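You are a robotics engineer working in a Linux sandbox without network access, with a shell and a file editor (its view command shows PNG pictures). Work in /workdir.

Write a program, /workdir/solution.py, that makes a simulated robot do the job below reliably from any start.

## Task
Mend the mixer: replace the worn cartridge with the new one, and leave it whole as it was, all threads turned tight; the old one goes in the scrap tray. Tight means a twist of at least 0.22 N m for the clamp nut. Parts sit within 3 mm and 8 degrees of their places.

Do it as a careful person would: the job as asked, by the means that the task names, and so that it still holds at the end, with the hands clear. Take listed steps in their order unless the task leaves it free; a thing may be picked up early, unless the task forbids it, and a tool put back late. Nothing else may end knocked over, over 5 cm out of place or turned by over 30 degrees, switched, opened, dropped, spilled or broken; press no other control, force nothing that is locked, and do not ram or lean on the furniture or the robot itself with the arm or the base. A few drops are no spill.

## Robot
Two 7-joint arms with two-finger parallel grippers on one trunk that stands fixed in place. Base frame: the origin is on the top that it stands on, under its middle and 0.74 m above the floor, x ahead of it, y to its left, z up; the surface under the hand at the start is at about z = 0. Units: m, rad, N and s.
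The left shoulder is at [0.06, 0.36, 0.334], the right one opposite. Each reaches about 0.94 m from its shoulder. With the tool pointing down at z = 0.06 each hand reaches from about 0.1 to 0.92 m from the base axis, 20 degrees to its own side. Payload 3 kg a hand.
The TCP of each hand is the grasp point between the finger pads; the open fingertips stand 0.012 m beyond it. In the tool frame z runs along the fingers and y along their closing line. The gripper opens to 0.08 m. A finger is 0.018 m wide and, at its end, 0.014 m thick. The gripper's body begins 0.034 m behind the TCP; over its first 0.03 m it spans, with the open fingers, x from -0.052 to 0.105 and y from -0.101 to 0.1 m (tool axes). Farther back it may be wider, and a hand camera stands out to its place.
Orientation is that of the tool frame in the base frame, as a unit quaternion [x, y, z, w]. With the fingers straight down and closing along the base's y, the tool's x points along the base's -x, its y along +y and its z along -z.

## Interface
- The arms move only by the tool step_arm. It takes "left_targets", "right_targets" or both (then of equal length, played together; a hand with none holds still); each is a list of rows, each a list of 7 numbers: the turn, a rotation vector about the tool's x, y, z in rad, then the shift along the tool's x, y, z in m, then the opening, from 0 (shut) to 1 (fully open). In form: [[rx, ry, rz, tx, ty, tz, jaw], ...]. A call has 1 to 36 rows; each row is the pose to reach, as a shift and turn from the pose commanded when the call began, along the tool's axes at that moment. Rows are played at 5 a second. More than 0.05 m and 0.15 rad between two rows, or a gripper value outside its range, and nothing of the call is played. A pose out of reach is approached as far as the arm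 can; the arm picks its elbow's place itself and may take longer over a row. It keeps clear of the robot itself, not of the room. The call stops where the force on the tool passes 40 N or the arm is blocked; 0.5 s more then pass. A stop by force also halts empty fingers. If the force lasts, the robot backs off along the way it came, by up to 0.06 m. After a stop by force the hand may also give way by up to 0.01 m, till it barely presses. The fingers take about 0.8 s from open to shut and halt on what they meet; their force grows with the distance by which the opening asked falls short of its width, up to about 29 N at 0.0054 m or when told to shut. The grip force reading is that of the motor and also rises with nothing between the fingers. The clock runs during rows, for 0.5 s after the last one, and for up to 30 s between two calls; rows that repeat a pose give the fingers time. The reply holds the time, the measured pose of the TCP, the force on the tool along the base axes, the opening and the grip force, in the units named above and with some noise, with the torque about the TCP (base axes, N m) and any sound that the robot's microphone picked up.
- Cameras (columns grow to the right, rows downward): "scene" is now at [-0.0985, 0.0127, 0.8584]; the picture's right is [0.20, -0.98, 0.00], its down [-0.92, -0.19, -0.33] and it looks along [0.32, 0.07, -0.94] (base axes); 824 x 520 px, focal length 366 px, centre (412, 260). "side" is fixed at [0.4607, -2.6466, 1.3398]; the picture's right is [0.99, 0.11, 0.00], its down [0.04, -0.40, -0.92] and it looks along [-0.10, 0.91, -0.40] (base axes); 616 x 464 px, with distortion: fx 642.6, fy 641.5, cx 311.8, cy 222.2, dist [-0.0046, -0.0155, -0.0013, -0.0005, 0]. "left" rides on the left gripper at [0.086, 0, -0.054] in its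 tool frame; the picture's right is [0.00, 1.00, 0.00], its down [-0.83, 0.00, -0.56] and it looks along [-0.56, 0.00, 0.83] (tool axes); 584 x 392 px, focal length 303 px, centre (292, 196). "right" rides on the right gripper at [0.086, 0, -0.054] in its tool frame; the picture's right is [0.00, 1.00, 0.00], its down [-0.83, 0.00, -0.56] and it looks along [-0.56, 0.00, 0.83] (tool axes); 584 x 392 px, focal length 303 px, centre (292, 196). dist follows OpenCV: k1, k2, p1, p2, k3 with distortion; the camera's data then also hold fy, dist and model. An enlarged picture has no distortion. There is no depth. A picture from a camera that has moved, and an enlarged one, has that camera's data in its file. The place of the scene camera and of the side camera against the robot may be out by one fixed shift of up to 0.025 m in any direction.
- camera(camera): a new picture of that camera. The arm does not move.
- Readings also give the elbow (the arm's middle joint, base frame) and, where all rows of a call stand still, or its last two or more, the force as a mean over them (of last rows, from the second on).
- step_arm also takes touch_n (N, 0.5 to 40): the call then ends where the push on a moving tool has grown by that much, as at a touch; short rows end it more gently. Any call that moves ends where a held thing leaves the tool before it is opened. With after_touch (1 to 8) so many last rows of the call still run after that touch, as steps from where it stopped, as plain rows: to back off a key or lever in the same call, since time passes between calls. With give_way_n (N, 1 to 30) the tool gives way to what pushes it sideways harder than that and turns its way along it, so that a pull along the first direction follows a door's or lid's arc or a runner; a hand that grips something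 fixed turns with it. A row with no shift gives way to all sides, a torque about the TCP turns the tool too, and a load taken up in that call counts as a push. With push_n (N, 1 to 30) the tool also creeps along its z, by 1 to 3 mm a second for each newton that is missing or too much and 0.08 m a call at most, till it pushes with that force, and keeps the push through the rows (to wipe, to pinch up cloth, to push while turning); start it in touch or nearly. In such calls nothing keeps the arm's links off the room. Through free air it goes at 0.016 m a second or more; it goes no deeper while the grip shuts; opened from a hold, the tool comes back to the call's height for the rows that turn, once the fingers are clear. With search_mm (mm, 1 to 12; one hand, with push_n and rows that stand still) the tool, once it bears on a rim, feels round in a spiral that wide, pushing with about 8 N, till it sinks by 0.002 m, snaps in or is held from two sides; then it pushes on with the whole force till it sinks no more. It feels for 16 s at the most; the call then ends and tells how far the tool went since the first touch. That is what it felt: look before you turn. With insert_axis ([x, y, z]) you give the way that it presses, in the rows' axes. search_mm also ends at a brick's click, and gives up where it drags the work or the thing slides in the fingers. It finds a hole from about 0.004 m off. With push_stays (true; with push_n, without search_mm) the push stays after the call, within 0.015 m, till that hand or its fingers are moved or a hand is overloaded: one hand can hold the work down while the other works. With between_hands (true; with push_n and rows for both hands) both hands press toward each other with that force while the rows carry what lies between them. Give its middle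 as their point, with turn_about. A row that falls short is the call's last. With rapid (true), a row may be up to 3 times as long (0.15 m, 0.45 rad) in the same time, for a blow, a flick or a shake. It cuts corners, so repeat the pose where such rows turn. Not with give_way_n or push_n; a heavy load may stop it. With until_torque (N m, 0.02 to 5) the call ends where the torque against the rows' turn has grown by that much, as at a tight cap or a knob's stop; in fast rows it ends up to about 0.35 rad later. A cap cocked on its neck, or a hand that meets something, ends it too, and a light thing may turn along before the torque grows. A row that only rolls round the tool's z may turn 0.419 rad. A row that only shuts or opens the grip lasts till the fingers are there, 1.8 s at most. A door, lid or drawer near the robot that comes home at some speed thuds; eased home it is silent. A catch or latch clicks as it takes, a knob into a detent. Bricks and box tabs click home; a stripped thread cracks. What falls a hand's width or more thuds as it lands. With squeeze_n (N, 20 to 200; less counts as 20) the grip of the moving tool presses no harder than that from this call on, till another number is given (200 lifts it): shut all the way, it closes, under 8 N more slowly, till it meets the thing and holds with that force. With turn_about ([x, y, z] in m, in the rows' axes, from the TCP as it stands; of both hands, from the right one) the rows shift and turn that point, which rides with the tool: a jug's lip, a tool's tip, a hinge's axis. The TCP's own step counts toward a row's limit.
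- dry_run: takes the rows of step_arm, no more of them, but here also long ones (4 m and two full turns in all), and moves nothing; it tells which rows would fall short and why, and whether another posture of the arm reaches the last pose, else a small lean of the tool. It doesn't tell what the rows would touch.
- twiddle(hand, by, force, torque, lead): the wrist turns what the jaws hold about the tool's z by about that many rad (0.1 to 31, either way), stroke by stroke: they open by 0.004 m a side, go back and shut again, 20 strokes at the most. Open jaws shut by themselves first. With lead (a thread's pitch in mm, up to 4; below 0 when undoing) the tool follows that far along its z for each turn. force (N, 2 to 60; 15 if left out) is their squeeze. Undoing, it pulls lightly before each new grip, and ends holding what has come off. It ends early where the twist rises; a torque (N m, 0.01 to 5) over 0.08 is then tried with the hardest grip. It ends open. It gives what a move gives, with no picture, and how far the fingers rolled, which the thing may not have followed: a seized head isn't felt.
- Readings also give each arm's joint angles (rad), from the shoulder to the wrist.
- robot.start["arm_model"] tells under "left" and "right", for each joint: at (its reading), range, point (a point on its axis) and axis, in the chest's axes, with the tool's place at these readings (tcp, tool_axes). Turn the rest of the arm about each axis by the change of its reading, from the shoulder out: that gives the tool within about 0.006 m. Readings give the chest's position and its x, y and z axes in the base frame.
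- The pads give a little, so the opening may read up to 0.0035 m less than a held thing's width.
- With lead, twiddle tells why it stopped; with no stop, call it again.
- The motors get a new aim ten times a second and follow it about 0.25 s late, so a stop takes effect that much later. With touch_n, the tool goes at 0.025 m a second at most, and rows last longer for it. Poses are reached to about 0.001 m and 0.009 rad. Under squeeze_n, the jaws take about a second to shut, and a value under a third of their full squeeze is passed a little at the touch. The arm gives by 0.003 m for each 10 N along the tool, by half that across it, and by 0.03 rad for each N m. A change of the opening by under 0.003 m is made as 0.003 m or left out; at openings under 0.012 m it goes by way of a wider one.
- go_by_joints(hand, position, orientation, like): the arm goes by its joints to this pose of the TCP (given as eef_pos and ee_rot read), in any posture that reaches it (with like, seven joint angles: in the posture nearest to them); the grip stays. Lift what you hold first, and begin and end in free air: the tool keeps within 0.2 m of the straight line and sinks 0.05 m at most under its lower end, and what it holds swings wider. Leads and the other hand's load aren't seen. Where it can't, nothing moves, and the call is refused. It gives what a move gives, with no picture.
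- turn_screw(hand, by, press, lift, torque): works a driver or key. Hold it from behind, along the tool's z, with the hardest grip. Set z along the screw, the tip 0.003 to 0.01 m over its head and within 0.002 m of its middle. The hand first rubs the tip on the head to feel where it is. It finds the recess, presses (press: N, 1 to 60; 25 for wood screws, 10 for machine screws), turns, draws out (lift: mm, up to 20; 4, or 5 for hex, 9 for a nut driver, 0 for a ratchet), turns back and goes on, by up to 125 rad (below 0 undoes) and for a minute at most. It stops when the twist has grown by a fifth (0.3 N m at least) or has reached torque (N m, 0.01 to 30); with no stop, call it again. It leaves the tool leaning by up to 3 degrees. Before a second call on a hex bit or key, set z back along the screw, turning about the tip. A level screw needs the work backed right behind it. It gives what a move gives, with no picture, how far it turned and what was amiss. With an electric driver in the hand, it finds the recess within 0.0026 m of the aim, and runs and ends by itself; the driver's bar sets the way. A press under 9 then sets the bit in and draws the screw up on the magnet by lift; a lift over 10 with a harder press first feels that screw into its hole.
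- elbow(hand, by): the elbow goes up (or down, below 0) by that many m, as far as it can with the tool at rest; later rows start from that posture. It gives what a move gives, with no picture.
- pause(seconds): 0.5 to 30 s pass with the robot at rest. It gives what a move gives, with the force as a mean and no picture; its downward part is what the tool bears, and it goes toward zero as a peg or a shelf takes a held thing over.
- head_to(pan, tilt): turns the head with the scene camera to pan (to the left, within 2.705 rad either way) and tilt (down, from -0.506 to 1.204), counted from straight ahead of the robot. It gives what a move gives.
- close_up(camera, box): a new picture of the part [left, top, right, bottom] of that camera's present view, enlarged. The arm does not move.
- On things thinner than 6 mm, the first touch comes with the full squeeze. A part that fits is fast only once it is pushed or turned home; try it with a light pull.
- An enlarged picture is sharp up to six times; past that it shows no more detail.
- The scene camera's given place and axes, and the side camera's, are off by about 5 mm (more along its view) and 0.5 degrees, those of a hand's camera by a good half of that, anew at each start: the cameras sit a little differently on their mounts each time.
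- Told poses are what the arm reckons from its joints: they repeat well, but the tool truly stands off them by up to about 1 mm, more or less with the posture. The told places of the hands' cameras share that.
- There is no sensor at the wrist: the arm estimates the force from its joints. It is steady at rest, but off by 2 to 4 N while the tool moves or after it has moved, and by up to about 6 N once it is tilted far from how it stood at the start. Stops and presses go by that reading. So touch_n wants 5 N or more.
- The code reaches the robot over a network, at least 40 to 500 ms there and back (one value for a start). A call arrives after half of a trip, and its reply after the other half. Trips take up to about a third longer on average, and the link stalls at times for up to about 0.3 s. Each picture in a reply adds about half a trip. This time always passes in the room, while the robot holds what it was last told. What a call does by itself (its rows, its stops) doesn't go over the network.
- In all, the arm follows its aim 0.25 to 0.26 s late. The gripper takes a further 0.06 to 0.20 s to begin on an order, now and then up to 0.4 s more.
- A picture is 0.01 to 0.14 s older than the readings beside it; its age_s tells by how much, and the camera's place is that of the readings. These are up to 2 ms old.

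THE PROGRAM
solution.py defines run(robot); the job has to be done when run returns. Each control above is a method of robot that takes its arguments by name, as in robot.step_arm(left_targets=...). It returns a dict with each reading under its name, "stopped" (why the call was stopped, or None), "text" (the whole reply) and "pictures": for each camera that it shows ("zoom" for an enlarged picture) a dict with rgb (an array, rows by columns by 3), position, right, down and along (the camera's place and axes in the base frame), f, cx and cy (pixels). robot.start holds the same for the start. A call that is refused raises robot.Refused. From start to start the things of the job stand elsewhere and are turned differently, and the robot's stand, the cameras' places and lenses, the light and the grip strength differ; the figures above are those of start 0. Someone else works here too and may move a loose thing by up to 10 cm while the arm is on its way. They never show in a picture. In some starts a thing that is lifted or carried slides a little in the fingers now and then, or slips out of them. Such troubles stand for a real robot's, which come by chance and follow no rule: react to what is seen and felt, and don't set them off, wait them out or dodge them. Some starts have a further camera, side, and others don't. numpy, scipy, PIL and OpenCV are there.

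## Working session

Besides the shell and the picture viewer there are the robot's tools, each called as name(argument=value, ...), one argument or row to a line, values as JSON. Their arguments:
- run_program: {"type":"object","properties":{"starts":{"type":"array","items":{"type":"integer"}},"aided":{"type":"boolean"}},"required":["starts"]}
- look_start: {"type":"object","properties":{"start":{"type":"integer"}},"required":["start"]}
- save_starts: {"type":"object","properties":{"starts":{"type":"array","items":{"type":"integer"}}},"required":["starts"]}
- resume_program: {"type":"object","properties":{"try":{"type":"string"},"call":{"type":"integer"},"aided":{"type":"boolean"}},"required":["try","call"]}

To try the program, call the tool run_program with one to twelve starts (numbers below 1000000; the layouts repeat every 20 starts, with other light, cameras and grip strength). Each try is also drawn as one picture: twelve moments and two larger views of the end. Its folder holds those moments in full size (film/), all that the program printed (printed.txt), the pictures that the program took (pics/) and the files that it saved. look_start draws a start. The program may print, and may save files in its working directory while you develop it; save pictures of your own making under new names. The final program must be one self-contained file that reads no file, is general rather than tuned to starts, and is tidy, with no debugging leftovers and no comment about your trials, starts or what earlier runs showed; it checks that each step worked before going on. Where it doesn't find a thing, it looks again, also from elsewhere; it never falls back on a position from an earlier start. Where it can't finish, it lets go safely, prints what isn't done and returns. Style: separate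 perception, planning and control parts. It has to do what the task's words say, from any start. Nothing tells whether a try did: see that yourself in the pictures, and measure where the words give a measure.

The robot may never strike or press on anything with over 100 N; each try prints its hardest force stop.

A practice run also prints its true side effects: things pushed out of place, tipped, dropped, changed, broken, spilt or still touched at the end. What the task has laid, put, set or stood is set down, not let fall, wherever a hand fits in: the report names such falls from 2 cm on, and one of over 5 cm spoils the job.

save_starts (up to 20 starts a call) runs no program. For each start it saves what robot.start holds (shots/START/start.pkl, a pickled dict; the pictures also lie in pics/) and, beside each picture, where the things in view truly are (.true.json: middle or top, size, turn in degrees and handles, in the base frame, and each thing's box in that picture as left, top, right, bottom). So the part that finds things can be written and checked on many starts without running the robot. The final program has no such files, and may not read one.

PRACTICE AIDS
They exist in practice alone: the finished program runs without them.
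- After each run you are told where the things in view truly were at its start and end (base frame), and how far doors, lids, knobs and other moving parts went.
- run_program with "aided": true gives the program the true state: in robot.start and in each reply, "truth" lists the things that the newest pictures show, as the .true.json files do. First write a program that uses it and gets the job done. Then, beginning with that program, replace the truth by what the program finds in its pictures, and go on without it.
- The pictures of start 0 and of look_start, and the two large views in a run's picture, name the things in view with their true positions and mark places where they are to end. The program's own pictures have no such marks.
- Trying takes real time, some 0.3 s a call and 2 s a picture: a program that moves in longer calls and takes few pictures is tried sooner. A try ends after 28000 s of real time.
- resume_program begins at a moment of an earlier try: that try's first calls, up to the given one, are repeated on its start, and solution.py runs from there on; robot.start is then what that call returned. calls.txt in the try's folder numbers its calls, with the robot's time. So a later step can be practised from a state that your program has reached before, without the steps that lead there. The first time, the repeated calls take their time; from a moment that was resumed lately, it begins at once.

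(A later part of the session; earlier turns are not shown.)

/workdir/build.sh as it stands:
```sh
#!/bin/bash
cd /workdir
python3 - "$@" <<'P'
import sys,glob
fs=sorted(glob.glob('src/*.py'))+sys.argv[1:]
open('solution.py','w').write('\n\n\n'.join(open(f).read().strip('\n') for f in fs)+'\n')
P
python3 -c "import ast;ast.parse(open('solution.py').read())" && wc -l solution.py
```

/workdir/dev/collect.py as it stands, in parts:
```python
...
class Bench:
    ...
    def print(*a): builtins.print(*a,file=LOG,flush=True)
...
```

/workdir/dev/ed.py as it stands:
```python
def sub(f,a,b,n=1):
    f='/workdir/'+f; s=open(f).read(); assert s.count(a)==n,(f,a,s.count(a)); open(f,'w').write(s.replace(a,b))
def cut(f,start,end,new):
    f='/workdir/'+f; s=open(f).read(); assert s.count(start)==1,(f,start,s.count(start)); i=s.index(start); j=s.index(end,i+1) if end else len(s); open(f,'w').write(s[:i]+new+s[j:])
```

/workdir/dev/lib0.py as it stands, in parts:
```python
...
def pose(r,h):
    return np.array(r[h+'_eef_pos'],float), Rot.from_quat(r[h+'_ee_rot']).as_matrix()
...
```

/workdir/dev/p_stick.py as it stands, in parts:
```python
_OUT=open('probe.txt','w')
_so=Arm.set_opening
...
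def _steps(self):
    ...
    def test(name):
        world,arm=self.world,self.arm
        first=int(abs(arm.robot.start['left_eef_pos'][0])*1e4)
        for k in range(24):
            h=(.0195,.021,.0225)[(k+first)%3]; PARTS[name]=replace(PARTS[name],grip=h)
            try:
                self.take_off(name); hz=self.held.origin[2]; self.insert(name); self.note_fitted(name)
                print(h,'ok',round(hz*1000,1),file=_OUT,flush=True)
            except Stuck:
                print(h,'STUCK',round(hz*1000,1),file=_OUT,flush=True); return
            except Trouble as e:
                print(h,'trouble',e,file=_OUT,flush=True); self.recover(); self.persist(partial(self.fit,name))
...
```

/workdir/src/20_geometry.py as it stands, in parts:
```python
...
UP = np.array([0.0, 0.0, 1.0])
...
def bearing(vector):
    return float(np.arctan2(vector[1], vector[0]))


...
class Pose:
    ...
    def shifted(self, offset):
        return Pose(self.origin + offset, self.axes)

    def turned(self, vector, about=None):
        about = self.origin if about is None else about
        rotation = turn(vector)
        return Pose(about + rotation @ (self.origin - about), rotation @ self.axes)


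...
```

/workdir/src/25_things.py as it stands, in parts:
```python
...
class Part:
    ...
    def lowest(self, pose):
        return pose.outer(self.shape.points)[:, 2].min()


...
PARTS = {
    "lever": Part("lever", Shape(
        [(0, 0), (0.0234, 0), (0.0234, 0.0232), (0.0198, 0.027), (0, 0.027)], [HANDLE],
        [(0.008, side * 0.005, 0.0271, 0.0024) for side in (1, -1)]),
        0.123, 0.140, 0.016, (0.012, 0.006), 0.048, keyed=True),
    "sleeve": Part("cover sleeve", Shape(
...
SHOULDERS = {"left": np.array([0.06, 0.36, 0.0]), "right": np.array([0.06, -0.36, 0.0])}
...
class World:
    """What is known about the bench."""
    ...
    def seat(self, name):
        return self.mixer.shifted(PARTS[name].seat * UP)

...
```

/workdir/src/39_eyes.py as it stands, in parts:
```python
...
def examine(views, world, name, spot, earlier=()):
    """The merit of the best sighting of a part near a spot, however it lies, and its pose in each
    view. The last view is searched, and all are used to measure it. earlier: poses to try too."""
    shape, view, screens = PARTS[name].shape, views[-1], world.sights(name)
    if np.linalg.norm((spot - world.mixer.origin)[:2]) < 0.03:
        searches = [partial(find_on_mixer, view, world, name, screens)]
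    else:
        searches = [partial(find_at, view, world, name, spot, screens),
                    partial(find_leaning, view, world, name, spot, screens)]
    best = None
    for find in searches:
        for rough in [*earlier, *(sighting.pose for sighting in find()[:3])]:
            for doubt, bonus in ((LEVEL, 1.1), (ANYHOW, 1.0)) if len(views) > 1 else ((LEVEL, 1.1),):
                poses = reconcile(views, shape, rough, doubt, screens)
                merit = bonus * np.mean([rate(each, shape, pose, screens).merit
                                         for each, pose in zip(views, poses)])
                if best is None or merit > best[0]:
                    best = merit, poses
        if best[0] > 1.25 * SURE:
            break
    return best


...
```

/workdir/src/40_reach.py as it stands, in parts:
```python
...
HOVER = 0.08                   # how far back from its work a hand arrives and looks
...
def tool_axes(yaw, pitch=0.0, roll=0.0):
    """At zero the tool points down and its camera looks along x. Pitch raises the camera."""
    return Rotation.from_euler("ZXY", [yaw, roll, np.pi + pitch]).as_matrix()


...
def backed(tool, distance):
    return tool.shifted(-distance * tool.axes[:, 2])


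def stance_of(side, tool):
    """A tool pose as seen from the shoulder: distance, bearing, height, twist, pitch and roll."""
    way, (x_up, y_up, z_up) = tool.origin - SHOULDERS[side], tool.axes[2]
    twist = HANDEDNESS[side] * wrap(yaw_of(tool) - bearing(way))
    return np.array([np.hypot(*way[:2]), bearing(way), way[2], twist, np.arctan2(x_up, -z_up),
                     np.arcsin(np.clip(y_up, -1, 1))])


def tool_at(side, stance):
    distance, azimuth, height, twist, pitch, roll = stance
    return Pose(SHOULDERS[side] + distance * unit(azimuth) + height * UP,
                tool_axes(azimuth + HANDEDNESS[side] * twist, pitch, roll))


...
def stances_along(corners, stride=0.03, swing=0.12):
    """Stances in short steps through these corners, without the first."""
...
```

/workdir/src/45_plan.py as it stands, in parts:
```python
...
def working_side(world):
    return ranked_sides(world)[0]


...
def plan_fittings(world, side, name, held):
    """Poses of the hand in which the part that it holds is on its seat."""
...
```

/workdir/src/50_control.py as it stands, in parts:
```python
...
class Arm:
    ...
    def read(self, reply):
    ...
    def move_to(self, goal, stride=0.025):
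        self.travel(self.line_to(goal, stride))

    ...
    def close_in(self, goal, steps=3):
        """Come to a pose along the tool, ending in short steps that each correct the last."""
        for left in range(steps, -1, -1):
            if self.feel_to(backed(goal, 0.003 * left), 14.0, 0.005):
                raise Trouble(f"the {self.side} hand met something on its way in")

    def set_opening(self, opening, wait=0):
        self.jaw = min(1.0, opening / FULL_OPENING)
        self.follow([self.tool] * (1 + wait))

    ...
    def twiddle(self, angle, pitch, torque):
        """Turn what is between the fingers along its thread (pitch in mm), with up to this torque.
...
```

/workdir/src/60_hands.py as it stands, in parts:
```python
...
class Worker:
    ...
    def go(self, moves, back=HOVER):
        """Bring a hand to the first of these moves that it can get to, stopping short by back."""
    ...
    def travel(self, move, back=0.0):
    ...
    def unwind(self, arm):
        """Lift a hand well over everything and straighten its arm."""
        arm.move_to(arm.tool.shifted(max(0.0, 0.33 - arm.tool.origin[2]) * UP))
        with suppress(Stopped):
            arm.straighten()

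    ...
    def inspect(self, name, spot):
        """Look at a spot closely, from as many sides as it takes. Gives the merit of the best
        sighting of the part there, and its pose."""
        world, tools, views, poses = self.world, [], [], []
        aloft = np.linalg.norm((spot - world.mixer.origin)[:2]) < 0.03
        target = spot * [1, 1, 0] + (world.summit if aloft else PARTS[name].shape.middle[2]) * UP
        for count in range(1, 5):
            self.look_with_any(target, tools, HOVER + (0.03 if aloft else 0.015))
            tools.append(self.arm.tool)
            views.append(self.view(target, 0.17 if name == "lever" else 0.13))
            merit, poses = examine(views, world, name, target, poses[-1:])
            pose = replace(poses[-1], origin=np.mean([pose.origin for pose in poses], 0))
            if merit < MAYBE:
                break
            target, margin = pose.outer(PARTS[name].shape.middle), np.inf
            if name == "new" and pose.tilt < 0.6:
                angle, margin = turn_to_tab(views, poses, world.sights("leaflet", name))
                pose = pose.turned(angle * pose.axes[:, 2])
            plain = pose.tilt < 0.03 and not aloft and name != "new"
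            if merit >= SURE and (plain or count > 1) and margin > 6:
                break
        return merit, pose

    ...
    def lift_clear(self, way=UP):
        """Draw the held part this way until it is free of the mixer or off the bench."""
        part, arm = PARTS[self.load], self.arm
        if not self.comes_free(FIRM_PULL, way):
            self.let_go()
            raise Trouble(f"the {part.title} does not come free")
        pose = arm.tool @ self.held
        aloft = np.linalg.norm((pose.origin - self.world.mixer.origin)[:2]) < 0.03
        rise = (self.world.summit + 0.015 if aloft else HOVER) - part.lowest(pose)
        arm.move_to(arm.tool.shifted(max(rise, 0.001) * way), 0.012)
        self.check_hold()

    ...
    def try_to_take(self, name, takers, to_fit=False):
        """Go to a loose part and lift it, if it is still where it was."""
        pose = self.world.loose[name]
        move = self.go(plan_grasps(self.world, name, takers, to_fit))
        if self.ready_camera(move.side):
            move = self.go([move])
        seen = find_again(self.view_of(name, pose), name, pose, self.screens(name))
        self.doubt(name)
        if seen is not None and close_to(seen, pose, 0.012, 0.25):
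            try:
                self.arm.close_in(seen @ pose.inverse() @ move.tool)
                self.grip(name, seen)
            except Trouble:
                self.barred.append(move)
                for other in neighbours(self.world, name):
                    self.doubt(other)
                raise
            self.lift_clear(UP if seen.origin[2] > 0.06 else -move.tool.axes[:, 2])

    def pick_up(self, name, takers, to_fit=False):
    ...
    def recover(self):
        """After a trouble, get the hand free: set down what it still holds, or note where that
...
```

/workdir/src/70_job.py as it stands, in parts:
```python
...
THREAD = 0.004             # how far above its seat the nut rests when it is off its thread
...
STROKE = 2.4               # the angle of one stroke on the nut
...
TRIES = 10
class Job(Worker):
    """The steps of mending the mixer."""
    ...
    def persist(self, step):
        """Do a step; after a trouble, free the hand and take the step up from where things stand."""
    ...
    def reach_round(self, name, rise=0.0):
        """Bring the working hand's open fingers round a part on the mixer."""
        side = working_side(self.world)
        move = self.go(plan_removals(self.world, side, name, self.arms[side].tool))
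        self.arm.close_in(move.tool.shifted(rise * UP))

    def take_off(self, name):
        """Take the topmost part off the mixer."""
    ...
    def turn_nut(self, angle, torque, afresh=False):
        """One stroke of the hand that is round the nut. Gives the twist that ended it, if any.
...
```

```bash
cd /workdir && cat src/38_find.py; sed -n 110,170p src/25_things.py
```

```text
# How far a thing's shift and turn may be from a guess: standing level, and lying anyhow
LEVEL = np.array([0.004, 0.004, 0.0004, 0.005, 0.005, 0.15])
ANYHOW = np.array([0.004, 0.004, 0.004, 0.2, 0.2, 0.2])
CLUES = {"lever": "grey", "sleeve": "grey", "nut": "brass", "ring": "black", "old": "brass",
         "new": "blue"}


def headings(count, span=2 * np.pi):
    return np.arange(count) * span / count


def best_of(sightings, least):
    """The pose of the first sighting, if it has this merit."""
    return sightings[0].pose if sightings and sightings[0].merit >= least else None


def find_mixer(view):
    """The whole mixer anywhere on the bench. Its height is left free, for a camera that is off."""
    guesses = [Pose.level([x, y, 0], heading) for x in (0.15, 0.3, 0.45)
               for y in (-0.3, -0.15, 0.0, 0.15, 0.3) for heading in headings(24)]
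    return best_of(search(view, WHOLE_MIXER, guesses, 0.08, LEVEL * [2, 2, 25, 1, 1, 1],
                          step=0.008, swing=0.13), 0.38)


def find_tray(view, others):
    guesses = [Pose.level(spot, heading) for heading in headings(12, np.pi)
               for spot in blobs(view, view.colours["red"], 0.015, 0.05, 2)]
    return best_of(search(view, TRAY, guesses, 0.04, LEVEL, others=others, step=0.005,
                          swing=0.13), 0.25)


def find_leaflet(view, others):
    """The leaflet that leans at the back of the bench and faces the robot."""
    guesses = [Pose.level([x, y, 0], heading) for x in (0.35, 0.55) for y in (-0.2, 0.0, 0.2)
               for heading in np.linspace(-0.6, 0.6, 11)]
    return best_of(search(view, LEAFLET, guesses, 0.11, LEVEL * [2, 2, 10, 4, 4, 1], others=others,
                          step=0.014, swing=0.06), 0.4)


def attitudes(name):
    """The ways in which a part can come to rest, as (axes, count of headings that differ)."""
    upright, lying, inverted = (turn([0, angle, 0]) for angle in (0, np.pi / 2, np.pi))
    if name == "lever":
        return [(upright, 24), (turn([np.pi, 0, 0]) @ turn([0, 0.06, 0]), 24),
                (turn([0, 0.17, 0]) @ turn([np.pi / 2, 0, 0]), 24),
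                (turn([0, 0.17, 0]) @ turn([-np.pi / 2, 0, 0]), 24)]
    if name in ("old", "new"):
        return [(upright, 3), (lying, 24)]
    if name == "ring":
        return [(upright, 1), (lying, 11)]
    return [(upright, 1), (inverted, 1), (lying, 24)]


def resting_poses(name, spot, floor):
    """The poses of a part that rests on this floor with its middle over the spot."""
    part = PARTS[name]
    for axes, count in attitudes(name):
        for heading in headings(count):
            pose = Pose(np.zeros(3), turn(heading * UP) @ axes)
            middle = pose.outer(part.shape.middle)
            yield pose.shifted([spot[0] - middle[0], spot[1] - middle[1], floor - part.lowest(pose)])


def find_at(view, world, name, spot, others, reach=0.02):
    """Sightings of a part that rests near a spot in whatever way."""
    floors = {world.floor(spot + 0.02 * unit(angle)) for angle in headings(6)}
    guesses = [pose for floor in floors for pose in resting_poses(name, spot, floor)]
    return search(view, PARTS[name].shape, guesses, reach, LEVEL * [1, 1, 2, 6, 6, 1],
                  others=others, swing=0.13)


def find_on_mixer(view, world, name, others):
    """Sightings of a part that is on its seat, or caught, perched or hanging above it."""
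    part, plugs_in = PARTS[name], name not in STACK
    heights = np.arange(part.seat, max(part.entry, world.summit) + 0.003, 0.004)
    angles = headings(24 if name == "lever" else 3 if plugs_in else 1)
    guesses = [world.mixer.shifted(height * UP).turned(angle * UP)
               for height in heights for angle in angles]
    if name != "lever":
        guesses += [guess.turned(tilt * unit(angle))
                    for guess in guesses[::len(angles)][-4 if plugs_in else 1:]
                    for tilt in (0.15, 0.35, 0.55, 0.75) for angle in headings(12)]
    return search(view, part.shape, guesses, 0.0075, ANYHOW * 0.5, others=others, step=0.0025,
                  swing=0.13)


def find_leaning(view, world, name, spot, others):
    """Sightings of a part near a spot that is propped up on something."""
    part, guesses = PARTS[name], []
    for resting in list(resting_poses(name, spot, 0.0))[::2 if name == "lever" else 1]:
        for tilt in (0.3, 0.6) if name == "ring" else (0.35,):
            for angle in headings(8 if resting.tilt < 0.1 or resting.tilt > 3.1 else 4):
                pose = resting.turned(tilt * unit(resting.heading + angle),
                                      resting.outer(part.shape.middle))
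                guesses.append(pose.shifted((world.floor(spot) / 2 - part.lowest(pose)) * UP))
    return search(view, part.shape, guesses, 0.016, ANYHOW, others=others, step=0.004, swing=0.13)


def find_anywhere(view, world, name, others):
    """The best sighting of a part on the mixer, and at each place on the bench that has its colour
    and is not accounted for."""
    backdrops = (TRAY,) if CLUES[name] == "grey" else (TRAY, PLATE)
    known = [thing for thing in others + world.solids if thing[0] not in backdrops]
    clue = view.colours[CLUES[name]] * ~cover(view, known)
    spots = blobs(view, clue, 0.015, PARTS[name].radius, 6, world.bench)
    found = [find_at(view, world, name, spot, others, 0.04 if name == "lever" else 0.025)
             for spot in spots] + [find_on_mixer(view, world, name, others)]
    return sorted((sightings[0] for sightings in found), key=lambda sighting: -sighting.merit)


def turn_to_tab(views, poses, others):
    """The turn of the new cartridge's poses in these views that brings x to its tab, and by how
    many edge points that quarter leads. The square stem tells the heading but for quarter turns."""
    def evidence(detail, angle):
        turned = [pose.turned(angle * pose.axes[:, 2]) for pose in poses]
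        found = [edge_support(view, detail, pose, [*others, (PARTS["new"].shape, pose)])
                 for view, pose in zip(views, turned)]
        return sum((support - 0.25) * count for support, count in found)

    angles = max(headings(30, np.pi / 2), key=partial(evidence, STEM_ALONE)) + headings(4)
    scores = np.array([max(evidence(TAB_ALONE, angle + slack) for slack in (-0.05, 0.0, 0.05))
                       for angle in angles])
    return angles[scores.argmax()], np.diff(np.sort(scores))[-1]
    for inner, outer, half, top, tip in ((0.0, 0.015, 0.0095, -0.012, 0.012),
                                         (0.005, 0.028, 0.011, -0.034, -0.012)):
        blocks += [Block((-half, gap + inner, top), (half, gap + outer, tip)),
                   Block((-half, -gap - outer, top), (half, -gap - inner, tip))]
    return Shape(blocks=blocks, spacing=0.006)


@dataclass
class World:
    """What is known about the bench."""
    mixer: Pose = None                             # on its axis at bench level, x along the spout
    tray: Pose = None
    leaflet: Pose = None                           # middle of its foot edge, x pointing into it
    fitted: list = field(default_factory=list)     # parts on their seats, lowest first
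    loose: dict = field(default_factory=dict)      # the poses of the other parts, where known
    strangers: list = field(default_factory=list)  # places found taken by something not yet named
    bench: np.ndarray = None                       # map of where parts can lie
    bare: np.ndarray = None                        # map of the distance from what is not bare bench

    @property
    def summit(self):
        """The height of the mixer as it stands."""
        return max([BODY.high[2]] + [PARTS[name].seat + PARTS[name].height for name in self.fitted])

    @property
    def solids(self):
        """The (shape, pose) pairs of the large things, within which no part can lie."""
        return TRUNK + ([] if self.leaflet is None else [(LEAFLET_BULK, self.leaflet)])

    def seat(self, name):
        return self.mixer.shifted(PARTS[name].seat * UP)

    def things(self, fixtures, but):
        poses = {**{name: self.seat(name) for name in self.fitted}, **self.loose}
        things = {**{name: (PARTS[name].shape, pose) for name, pose in poses.items()}, **fixtures}
        return [thing for name, thing in things.items() if name not in but and thing[1] is not None]

    def sights(self, *but):
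        """The (shape, pose) pairs that show in pictures."""
        fixtures = {"plate": (PLATE, self.mixer), "body": (BODY, self.mixer),
                    "tray": (TRAY, self.tray), "leaflet": (LEAFLET, self.leaflet)}
        return self.things(fixtures, but)

    def obstacles(self, *but):
        """The (shape, pose) pairs that a hand has to keep clear of."""
        fixtures = {"plate": (PLATE_BULK, self.mixer), "body": (BODY, self.mixer),
                    "tray": (TRAY, self.tray)}
        return (self.things(fixtures, but) + self.solids
                + [(STRANGER, Pose.level(place)) for place in self.strangers])

    def floor(self, point):
        """The height of what lies under this point."""
        for shape, pose, height in ((PLATE_BULK, self.mixer, PLATE_TOP), (TRAY, self.tray, TRAY_FLOOR)):
            if pose is not None:
                local = pose.inner(point)[:2]
                if (local > shape.low[:2]).all() and (local < shape.high[:2]).all():
                    return height
        return 0.0
```

```bash
cd /workdir && sed -n 284,292p runs/045_start103/calls.txt | tr '\n' ';'; echo; sed -n 330,338p runs/045_start109/calls.txt | tr '\n' ';'; echo; sed -n 298,316p runs/045_start116/calls.txt | tr '\n' ';'; echo; sed -n 348,366p runs/040_start111/calls.txt | tr '\n' ';'; echo; for s in 103 109 116; do grep "twiddle" runs/045_start$s/log.txt | sed -E 's/.*twiddle +(the (twist|force))?.*rolled: (\S+).* q (\S+) (\S+) (\S+)/\2 \3 q3=\6/' | tr '\n' ';'; echo; done
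```

```text
284 611.9 s step_arm;285 619.7 s twiddle;286 620.7 s step_arm;287 625.7 s step_arm;288 626.8 s step_arm;289 627.6 s step_arm;290 628.6 s twiddle;291 629.7 s step_arm;292 632.5 s step_arm;
330 695.2 s step_arm;331 703.3 s twiddle;332 704.3 s step_arm;333 709.3 s step_arm;334 710.3 s step_arm;335 711.0 s step_arm;336 712.1 s twiddle;337 712.9 s step_arm;338 715.7 s step_arm;
298 625.3 s step_arm;299 628.8 s step_arm;300 629.7 s step_arm;301 630.6 s step_arm;302 631.5 s step_arm;303 632.6 s step_arm;304 635.7 s step_arm;305 636.6 s step_arm;306 637.7 s twiddle;307 639.0 s step_arm;308 640.5 s step_arm;309 641.4 s step_arm;310 649.6 s twiddle;311 650.9 s step_arm;312 656.0 s step_arm;313 657.1 s step_arm;314 658.0 s step_arm;315 666.2 s twiddle;316 667.5 s step_arm;
348 753.4 s twiddle;349 754.7 s step_arm;350 759.7 s step_arm;351 760.8 s step_arm;352 761.6 s step_arm;353 779.7 s twiddle;354 780.8 s step_arm;355 784.2 s step_arm;356 785.1 s step_arm;357 797.4 s twiddle;358 798.4 s step_arm;359 800.1 s step_arm;360 800.9 s step_arm;361 814.2 s twiddle;362 815.3 s step_arm;363 816.9 s step_arm;364 817.7 s step_arm;365 831.0 s twiddle;366 832.4 s step_arm;
 -2.409 q3=0.32; -2.409 q3=0.41; -2.409 q3=0.46; -2.409 q3=0.5; -2.409 q3=0.54; -2.409 q3=0.24; -2.409 q3=0.32; -2.409 q3=0.4; -2.409 q3=0.46; 2.409 q3=0.25; 2.409 q3=0.27; 2.409 q3=0.29; 2.409 q3=0.31; 2.409 q3=0.33; 2.409 q3=0.34;force 0.0 q3=0.66; 2.409 q3=0.12;twist 1.763 q3=0.3;twist 0.017 q3=0.18;
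 -2.409 q3=0.22; -2.409 q3=0.3; -2.409 q3=0.36; -2.409 q3=0.4; -2.409 q3=0.45; -2.409 q3=0.48; -2.409 q3=0.22; -2.409 q3=0.3; -2.409 q3=0.35; 2.409 q3=0.36; 2.409 q3=0.37; 2.409 q3=0.38; 2.409 q3=0.38; 2.409 q3=0.39;force 0.0 q3=0.63; 2.409 q3=0.14; 2.409 q3=0.19; 2.409 q3=0.23;twist 0.646 q3=0.45;twist 0.017 q3=0.18;
 -2.409 q3=0.26; -2.409 q3=0.34; -2.409 q3=0.39; -2.409 q3=0.43; -2.409 q3=0.45; -2.409 q3=0.48; -2.409 q3=0.22; -2.409 q3=0.29;force 0.0 q3=0.35; 2.409 q3=0.16; 2.409 q3=0.2; 2.409 q3=0.24; 2.409 q3=0.26; 2.409 q3=0.28; 2.409 q3=0.29; 2.409 q3=0.31;twist 1.553 q3=0.43;twist 0.0 q3=0.18;
```

```bash
cd /workdir/dev && cat > t_tmp.py <<'EOF'
from ed import *
sub('src/25_things.py','''    def floor(self, point):
''','''    def is_aloft(self, point):
        """Whether a point of a part is up on the mixer, be it on the lever's handle."""
        return point[2] > 0.06 and np.linalg.norm((point - self.mixer.origin)[:2]) < 0.05

    def floor(self, point):
''')
sub('src/39_eyes.py','    if np.linalg.norm((spot - world.mixer.origin)[:2]) < 0.03:','    if world.is_aloft(spot):')
sub('src/60_hands.py','        aloft = np.linalg.norm((spot - world.mixer.origin)[:2]) < 0.03\n','        aloft = world.is_aloft(spot)\n')
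sub('src/60_hands.py','''        aloft = np.linalg.norm((pose.origin - self.world.mixer.origin)[:2]) < 0.03
        rise = (self.world.summit + 0.015 if aloft else HOVER) - part.lowest(pose)
''','''        clear = self.world.summit + 0.015 if self.world.is_aloft(pose.origin) else HOVER
        rise = clear - part.lowest(pose)
''')
sub('src/60_hands.py','self.lift_clear(UP if seen.origin[2] > 0.06 else','self.lift_clear(UP if self.world.is_aloft(seen.origin) else')
EOF
python3 t_tmp.py; cd ..
cat > dev/p_close.py <<'EOF'
_OUT=open('probe.txt','w')
def _steps(self):
    yield 'b',self.get_bearings
    yield 'l',partial(self.set_aside,'lever')
    yield 's',partial(self.set_aside,'sleeve')
    def test():
        world,arm,part=self.world,self.arm,PARTS['nut']
        self.reach_round('nut',THREAD)
        for _ in range(4): self.turn_nut(-STROKE,.8)
        for k in range(48):
            force=(30,15,7)[k%3]; off=(0,.0015,-.0015,.0025)[(k//3)%4]; by=.3*(1 if k%2 else -1)
            arm.set_opening(part.width+.012)
            if arm.is_numb: self.unwind(arm); self.reach_round('nut',THREAD)
            place=world.seat('nut').origin+(THREAD+part.grip)*UP
            start=Pose(place,tool_axes(bearing(place-SHOULDERS[arm.side])+1.2-(by<0)*.3)); start=start.shifted(off*start.axes[:,1])
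            arm.travel([arm.tool]+[tool_at(arm.side,s) for s in stances_along([arm.stance,stance_of(arm.side,start)])]); arm.close_in(start,steps=0)
            real=(arm.tool.origin-place)@start.axes[:,1]; q=arm.joints[1:3]; t=_S['t']
            rep=arm.robot.twiddle(hand=arm.side,by=by,force=force,torque=.4,lead=float(np.copysign(1.5,by))); arm.read(rep); arm.jaw=min(1,arm.opening/.08)
            st=rep['stopped'] or ''
            print(force,off,'STOP' if 'limit' in st else 'twist' if 'twist' in st else 'ok','real %.1f'%(real*1000),'q',q,'t %.1f'%(_S['t']-t),rep['text'].replace('\n',' / ')[:330] if 'limit' in st else '',file=_OUT,flush=True)
        arm.set_opening(.076); arm.move_to(backed(arm.tool,HOVER),.015)
    yield 'n',test
Job.steps=_steps; TRIES=3
EOF
./build.sh dev/trace.py dev/p_close.py
```

```text
2490 solution.py
```

run_program(
  starts=[103,109,116,111],
  aided=true,
)

```text
start 103: the program ran to its end; ended at 652 s after 291 calls; force stops 0; side effects: none; picture: runs/046_start103/film.png
truly, at the start (base frame, m): new cartridge middle [0.276, 0.172, 0.036], turned -100.0 degrees; cover sleeve middle [0.232, 0.05, 0.104], turned -90.0 degrees; mixer lever middle [0.202, 0.05, 0.139], turned -90.0 degrees; scrap tray top [0.336, -0.133, 0.004], turned -75.0 degrees; mixer leaflet middle [0.574, 0.127, 0.133], turned -84.0 degrees
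truly, at the end (base frame, m): new cartridge middle [0.276, 0.172, 0.036], turned -100.0 degrees; pressure ring middle [0.232, 0.05, 0.105], turned -90.0 degrees; clamp nut middle [0.232, 0.05, 0.105], turned 97.0 degrees; cover sleeve middle [0.381, 0.139, 0.016], turned -85.0 degrees; mixer lever middle [0.331, 0.018, 0.016], turned -85.0 degrees; worn cartridge middle [0.23, 0.05, 0.104], turned -90.0 degrees; mixer leaflet middle [0.574, 0.127, 0.133], turned -84.0 degrees
The mixer is whole again, and the worn cartridge is in the scrap tray.
cpu 13 calls 291

start 109: the program ran to its end; ended at 630 s after 291 calls; force stops 0; side effects: none; picture: runs/046_start109/film.png
truly, at the start (base frame, m): new cartridge middle [0.157, 0.158, 0.036], turned 123.0 degrees; cover sleeve middle [0.282, 0.0, 0.104], turned -90.0 degrees; mixer lever middle [0.252, 0.0, 0.139], turned -90.0 degrees; scrap tray top [0.239, -0.231, 0.004], turned -124.0 degrees; mixer leaflet middle [0.495, 0.104, 0.133], turned -93.0 degrees
truly, at the end (base frame, m): new cartridge middle [0.157, 0.158, 0.036], turned 123.0 degrees; pressure ring middle [0.282, 0.0, 0.105], turned -90.0 degrees; clamp nut middle [0.282, 0.0, 0.105], turned 110.0 degrees; cover sleeve middle [0.38, -0.18, 0.016], turned -90.0 degrees; mixer lever middle [0.27, 0.157, 0.016], turned -85.0 degrees; worn cartridge middle [0.28, 0.0, 0.104], turned -90.0 degrees; scrap tray top [0.239, -0.231, 0.004], turned -124.0 degrees; mixer leaflet middle [0.495, 0.104, 0.133], turned -93.0 degrees; scrap tray middle [0.239, -0.231, 0.014], turned -124.0 degrees
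The mixer is whole again, and the worn cartridge is in the scrap tray.
cpu 13 calls 291

start 116: the program ran to its end; ended at 704 s after 312 calls; force stops 0; side effects: none; picture: runs/046_start116/film.png
truly, at the start (base frame, m): new cartridge middle [0.075, -0.075, 0.036], turned 115.0 degrees; cover sleeve middle [0.282, 0.0, 0.104], turned -90.0 degrees; mixer lever middle [0.252, 0.0, 0.139], turned -90.0 degrees; scrap tray top [0.385, -0.144, 0.004], turned -105.0 degrees; mixer leaflet middle [0.614, 0.008, 0.133], turned -80.0 degrees
truly, at the end (base frame, m): new cartridge middle [0.075, -0.075, 0.036], turned 115.0 degrees; pressure ring middle [0.282, 0.0, 0.105], turned -90.0 degrees; clamp nut middle [0.282, 0.0, 0.105], turned 110.0 degrees; cover sleeve middle [0.281, 0.16, 0.016], turned -75.0 degrees; mixer lever middle [0.39, 0.06, 0.016], turned -90.0 degrees; worn cartridge middle [0.28, 0.0, 0.104], turned -90.0 degrees; scrap tray middle [0.385, -0.144, 0.014], turned -105.0 degrees; mixer leaflet middle [0.614, 0.008, 0.133], turned -80.0 degrees
trying again: a part slipped out of the right hand
The mixer is whole again, and the worn cartridge is in the scrap tray.
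cpu 29 calls 312

start 111: the program ran to its end; ended at 637 s after 287 calls; force stops 0; side effects: none; picture: runs/046_start111/film.png
truly, at the start (base frame, m): new cartridge middle [0.291, 0.263, 0.036], turned 100.0 degrees; cover sleeve middle [0.282, 0.1, 0.104], turned -90.0 degrees; mixer lever middle [0.252, 0.1, 0.139], turned -90.0 degrees; scrap tray top [0.238, -0.115, 0.004], turned -123.0 degrees; mixer leaflet middle [0.52, 0.173, 0.133], turned -100.0 degrees
truly, at the end (base frame, m): new cartridge middle [0.291, 0.263, 0.036], turned 100.0 degrees; pressure ring middle [0.282, 0.1, 0.105], turned -90.0 degrees; clamp nut middle [0.282, 0.1, 0.105], turned 93.0 degrees; cover sleeve middle [0.16, 0.001, 0.016], turned -150.0 degrees; mixer lever middle [0.115, 0.131, 0.016], turned -10.0 degrees; worn cartridge middle [0.28, 0.1, 0.104], turned -90.0 degrees; scrap tray top [0.238, -0.115, 0.004], turned -123.0 degrees; mixer leaflet middle [0.52, 0.173, 0.133], turned -100.0 degrees; scrap tray middle [0.238, -0.115, 0.014], turned -123.0 degrees
The mixer is whole again, and the worn cartridge is in the scrap tray.
cpu 13 calls 287
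```

```bash
cd /workdir && cat runs/046*/probe.txt | cut -d' ' -f1-3 | sort | uniq -c | tr '\n' ';'; echo; grep STOP runs/046*/probe.txt | cut -c1-200 | head -24; head -6 runs/046_start103/probe.txt | cut -c1-420
```

```text
     16 15 -0.0015 ok;     16 15 0 ok;     16 15 0.0015 ok;     16 15 0.0025 ok;     16 30 -0.0015 ok;     16 30 0 ok;     16 30 0.0015 ok;     16 30 0.0025 ok;     16 7 -0.0015 ok;     16 7 0 ok;     16 7 0.0015 ok;     16 7 0.0025 ok;
30 0 ok real 0.9 q [0.161, 0.463] t 5.6 
15 0 ok real -0.0 q [0.161, 0.501] t 6.2 
7 0 ok real 0.5 q [0.161, 0.471] t 5.9 
30 0.0015 ok real 1.2 q [0.161, 0.51] t 5.5 
15 0.0015 ok real 1.8 q [0.157, 0.478] t 5.9 
7 0.0015 ok real 1.2 q [0.161, 0.515] t 5.6 
```

```bash
cd /workdir; cat dev/p_drop.py; cat > dev/p_perch.py <<'EOF'
_OUT=open('probe.txt','w')
def _steps(self):
    yield 'b',self.get_bearings
    rng=np.random.default_rng(int(abs(self.arm.robot.start['left_eef_pos'][0])*1e4))
    def drop():
        arm=self.arm
        if 'lever' in self.world.fitted: self.take_off('lever')
        else: self.pick_up('lever',[working_side(self.world)],True)
        mv=plan_fittings(self.world,arm.side,'lever',self.held)[0]
        self.go([replace(mv,tool=mv.tool.shifted(.033*UP))],back=0.0)
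        arm.move_to(arm.tool.turned(rng.uniform(-.6,.6)*UP).shifted([*rng.uniform(-.003,.003,2),-.008]))
        arm.set_opening(.076,wait=3); self.recover()
    def back():
        t=_S['t']
        try: self.persist(partial(self.set_aside,'lever')); r='ok'
        except Trouble as e: r=str(e)
        print(r,round(_S['t']-t),file=_OUT,flush=True)
        if r!='ok': raise SystemError
    def once():
        arm=self.arm
        try: drop()
        finally: pass
    for k in range(3):
        yield 'd',once
        yield 'r',back
_ih=Job.is_holding
Job.is_holding=lambda j: _ih(j) and j.arm.opening<.07
Job.steps=_steps
EOF
./build.sh dev/trace.py dev/p_perch.py
```

```text
_rng=np.random.default_rng(); _drops={}; _atravel=Arm.travel; _jtravel=Job.travel
DROPS=dict(lever=1,sleeve=1,nut=1,ring=1,old=1,new=2)
def _travel(self,move,back=0.0):
    name=self.load
    if name and not _S.get('rescuing') and _drops.get(name,0)<DROPS[name] and _rng.random()<.5:
        def cutshort(arm,poses,opening=None):
            Arm.travel=_atravel
            k=int(_rng.integers(1,max(2,min(len(poses),20)))); rows=arm.rows((poses+poses[-1:]*3)[:k+2])
            for row in rows[arm.side+'_targets'][k-1:]: row[6]=1.0
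            arm.call('step_arm',**rows); arm.set_opening(0.0); _drops[name]=_drops.get(name,0)+1
            log('DROPPED',name,arm.tool.origin*1000); raise Slipped('(dropped for practice)')
        Arm.travel=cutshort
    try: return _jtravel(self,move,back)
    finally: Arm.travel=_atravel
Job.travel=_travel
TRIES=8
2495 solution.py
```

run_program(
  starts=[102,103,107,110,115,121],
  aided=true,
)

```text
start 102: the program ran to its end; ended at 4162 s after 1409 calls; force stops 10, the hardest at 68 N; side effects: none; picture: runs/047_start102/film.png
truly, at the start (base frame, m): new cartridge middle [0.385, 0.057, 0.036], turned 131.0 degrees; cover sleeve middle [0.282, 0.1, 0.104], turned -90.0 degrees; mixer lever middle [0.252, 0.1, 0.139], turned -90.0 degrees; scrap tray top [0.156, -0.042, 0.004], turned -124.0 degrees; mixer leaflet middle [0.589, 0.048, 0.133], turned -88.0 degrees
truly, at the end (base frame, m): new cartridge middle [0.385, 0.057, 0.036], turned 131.0 degrees; cover sleeve middle [0.282, 0.1, 0.104], turned -90.0 degrees; mixer lever middle [0.251, 0.095, 0.119], turned -88.0 degrees; scrap tray top [0.156, -0.042, 0.004], turned -124.0 degrees; scrap tray middle [0.156, -0.042, 0.014], turned -124.0 degrees; mixer leaflet middle [0.589, 0.048, 0.133], turned -88.0 degrees
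trying again: the lever is nowhere to be seen
trying again: the lever is nowhere to be seen
trying again: the lever is nowhere to be seen
trying again: the lever is nowhere to be seen
trying again: the lever is nowhere to be seen
trying again: the lever is nowhere to be seen
trying again: the lever is nowhere to be seen
trying again: the lever is nowhere to be seen
trying again: the lever is nowhere to be seen
Traceback (most recent call last):
  File "solution.py", line 2463, in run
    try: _run(_Robot(robot))
         ~~~~^^^^^^^^^^^^^^^
  File "solution.py", line 2367, in run
    job.persist(step)
    ~~~~~~~~~~~^^^^^^
  File "solution.py", line 2125, in persist
    return step()
  File "solution.py", line 2485, in back
    if r!='ok': raise SystemError
                ^^^^^^^^^^^^^^^^^
SystemError

cpu 1683 calls 1409

start 103: the program ran to its end; ended at 5257 s after 2010 calls; force stops 13, the hardest at 95 N; side effects: none; picture: runs/047_start103/film.png
truly, at the start (base frame, m): new cartridge middle [0.276, 0.172, 0.036], turned -100.0 degrees; cover sleeve middle [0.232, 0.05, 0.104], turned -90.0 degrees; mixer lever middle [0.202, 0.05, 0.139], turned -90.0 degrees; scrap tray top [0.336, -0.133, 0.004], turned -75.0 degrees; mixer leaflet middle [0.574, 0.127, 0.133], turned -84.0 degrees
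truly, at the end (base frame, m): new cartridge middle [0.276, 0.172, 0.036], turned -100.0 degrees; cover sleeve middle [0.232, 0.05, 0.104], turned -90.0 degrees; mixer lever middle [0.203, 0.049, 0.118], turned -84.0 degrees; scrap tray top [0.336, -0.133, 0.004], turned -75.0 degrees; mixer leaflet middle [0.574, 0.127, 0.133], turned -84.0 degrees; scrap tray middle [0.336, -0.133, 0.014], turned -75.0 degrees
trying again: list index out of range
trying again: list index out of range
trying again: list index out of range
trying again: list index out of range
trying again: the lever is nowhere to be seen
trying again: the lever is nowhere to be seen
trying again: the lever is nowhere to be seen
trying again: the lever is nowhere to be seen
trying again: the lever is nowhere to be seen
trying again: the lever is nowhere to be seen
trying again: the lever is nowhere to be seen
trying again: the lever is nowhere to be seen
trying again: the lever is nowhere to be seen
Traceback (most recent call last):
  File "solution.py", line 2463, in run
    try: _run(_Robot(robot))
         ~~~~^^^^^^^^^^^^^^^
  File "solution.py", line 2367, in run
    job.persist(step)
    ~~~~~~~~~~~^^^^^^
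  File "solution.py", line 2125, in persist
    return step()
  File "solution.py", line 2485, in back
    if r!='ok': raise SystemError
                ^^^^^^^^^^^^^^^^^
SystemError

cpu 1769 calls 2010

start 107: the program ran to its end; ended at 6699 s after 2029 calls; force stops 7, the hardest at 86 N; side effects: none; picture: runs/047_start107/film.png
truly, at the start (base frame, m): new cartridge middle [0.217, 0.182, 0.036], turned -145.0 degrees; cover sleeve middle [0.182, 0.0, 0.104], turned -90.0 degrees; mixer lever middle [0.152, 0.0, 0.139], turned -90.0 degrees; scrap tray top [0.159, -0.24, 0.004], turned -98.0 degrees; mixer leaflet middle [0.505, 0.009, 0.133], turned -84.0 degrees
truly, at the end (base frame, m): new cartridge middle [0.217, 0.182, 0.036], turned -145.0 degrees; cover sleeve middle [0.182, 0.0, 0.104], turned -90.0 degrees; mixer lever middle [0.156, -0.002, 0.12], turned -86.0 degrees; scrap tray top [0.159, -0.24, 0.004], turned -98.0 degrees
trying again: the lever is nowhere to be seen
trying again: the lever is nowhere to be seen
trying again: the lever is nowhere to be seen
trying again: the lever is nowhere to be seen
trying again: the lever is nowhere to be seen
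trying again: the lever is nowhere to be seen
trying again: the fingers did not close on the lever
trying again: the lever is nowhere to be seen
trying again: the lever is nowhere to be seen
Traceback (most recent call last):
  File "solution.py", line 2463, in run
    try: _run(_Robot(robot))
         ~~~~^^^^^^^^^^^^^^^
  File "solution.py", line 2367, in run
    job.persist(step)
    ~~~~~~~~~~~^^^^^^
  File "solution.py", line 2125, in persist
    return step()
  File "solution.py", line 2485, in back
    if r!='ok': raise SystemError
                ^^^^^^^^^^^^^^^^^
SystemError

cpu 2122 calls 2029

start 110: the program ran to its end; ended at 782 s after 355 calls; force stops 0; side effects: none; picture: runs/047_start110/film.png
truly, at the start (base frame, m): new cartridge middle [0.406, 0.185, 0.036], turned 123.0 degrees; cover sleeve middle [0.282, 0.15, 0.104], turned -90.0 degrees; mixer lever middle [0.252, 0.15, 0.139], turned -90.0 degrees; scrap tray top [0.35, -0.005, 0.004], turned -55.0 degrees; mixer leaflet middle [0.565, 0.142, 0.133], turned -86.0 degrees; scrap tray middle [0.35, -0.005, 0.014], turned -55.0 degrees
truly, at the end (base frame, m): new cartridge middle [0.406, 0.185, 0.036], turned 123.0 degrees; cover sleeve middle [0.282, 0.15, 0.104], turned -90.0 degrees; mixer lever middle [0.182, 0.548, 0.013], turned 124.0 degrees; worn cartridge middle [0.28, 0.15, 0.104], turned -90.0 degrees; scrap tray top [0.35, -0.005, 0.004], turned -55.0 degrees
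trying again: list index out of range
trying again: list index out of range
trying again: list index out of range
trying again: list index out of range
The mixer is whole again, and the worn cartridge is in the scrap tray.
cpu 170 calls 355

start 115: the program ran to its end; ended at 7986 s after 3024 calls; force stops 3, the hardest at 92 N; side effects: none; picture: runs/047_start115/film.png
truly, at the start (base frame, m): new cartridge middle [0.312, 0.018, 0.036], turned -175.0 degrees; cover sleeve middle [0.232, 0.15, 0.104], turned -90.0 degrees; mixer lever middle [0.202, 0.15, 0.139], turned -90.0 degrees; scrap tray top [0.128, -0.104, 0.004], turned -72.0 degrees; mixer leaflet middle [0.579, 0.202, 0.133], turned -94.0 degrees
truly, at the end (base frame, m): new cartridge middle [0.312, 0.018, 0.036], turned -175.0 degrees; cover sleeve middle [0.232, 0.15, 0.104], turned -90.0 degrees; mixer lever middle [0.2, 0.141, 0.142], turned -80.0 degrees; scrap tray top [0.131, -0.118, 0.004], turned -72.0 degrees; scrap tray middle [0.131, -0.118, 0.014], turned -72.0 degrees; mixer leaflet middle [0.579, 0.202, 0.133], turned -94.0 degrees
trying again: list index out of range
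trying again: no hand gets at the lever
trying again: no hand gets at the lever
trying again: no hand gets at the lever
trying again: no hand gets at the lever
trying again: no hand gets at the lever
trying again: no hand gets at the lever
trying again: no hand gets at the lever
trying again: no hand gets at the lever
trying again: no hand gets at the lever
Traceback (most recent call last):
  File "solution.py", line 2463, in run
    try: _run(_Robot(robot))
         ~~~~^^^^^^^^^^^^^^^
  File "solution.py", line 2367, in run
    job.persist(step)
    ~~~~~~~~~~~^^^^^^
  File "solution.py", line 2125, in persist
    return step()
  File "solution.py", line 2485, in back
    if r!='ok': raise SystemError
                ^^^^^^^^^^^^^^^^^
SystemError

cpu 2608 calls 3024

start 121: the program ran to its end; ended at 5259 s after 1837 calls; force stops 14, the hardest at 99 N; side effects: none; picture: runs/047_start121/film.png
truly, at the start (base frame, m): new cartridge middle [0.174, -0.03, 0.036], turned -22.0 degrees; cover sleeve middle [0.182, 0.1, 0.104], turned -90.0 degrees; mixer lever middle [0.152, 0.1, 0.139], turned -90.0 degrees; scrap tray top [0.101, -0.131, 0.004], turned -89.0 degrees; mixer leaflet middle [0.406, 0.104, 0.133], turned -101.0 degrees
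truly, at the end (base frame, m): new cartridge middle [0.174, -0.03, 0.036], turned -22.0 degrees; clamp nut middle [0.182, 0.1, 0.103], turned -90.0 degrees; cover sleeve middle [0.182, 0.1, 0.104], turned -90.0 degrees; mixer lever middle [0.155, 0.117, 0.119], turned -119.0 degrees; worn cartridge middle [0.18, 0.1, 0.104], turned -90.0 degrees; scrap tray top [0.101, -0.131, 0.004], turned -89.0 degrees; mixer leaflet middle [0.406, 0.104, 0.133], turned -101.0 degrees; scrap tray middle [0.101, -0.131, 0.014], turned -89.0 degrees
trying again: the lever is nowhere to be seen
trying again: the lever is nowhere to be seen
trying again: the lever is nowhere to be seen
trying again: the lever is nowhere to be seen
trying again: the lever is nowhere to be seen
trying again: the lever is nowhere to be seen
trying again: the lever is nowhere to be seen
trying again: the lever is nowhere to be seen
trying again: the lever is nowhere to be seen
Traceback (most recent call last):
  File "solution.py", line 2463, in run
    try: _run(_Robot(robot))
         ~~~~^^^^^^^^^^^^^^^
  File "solution.py", line 2367, in run
    job.persist(step)
    ~~~~~~~~~~~^^^^^^
  File "solution.py", line 2125, in persist
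    return step()
  File "solution.py", line 2485, in back
    if r!='ok': raise SystemError
                ^^^^^^^^^^^^^^^^^
SystemError

cpu 2009 calls 1837
```

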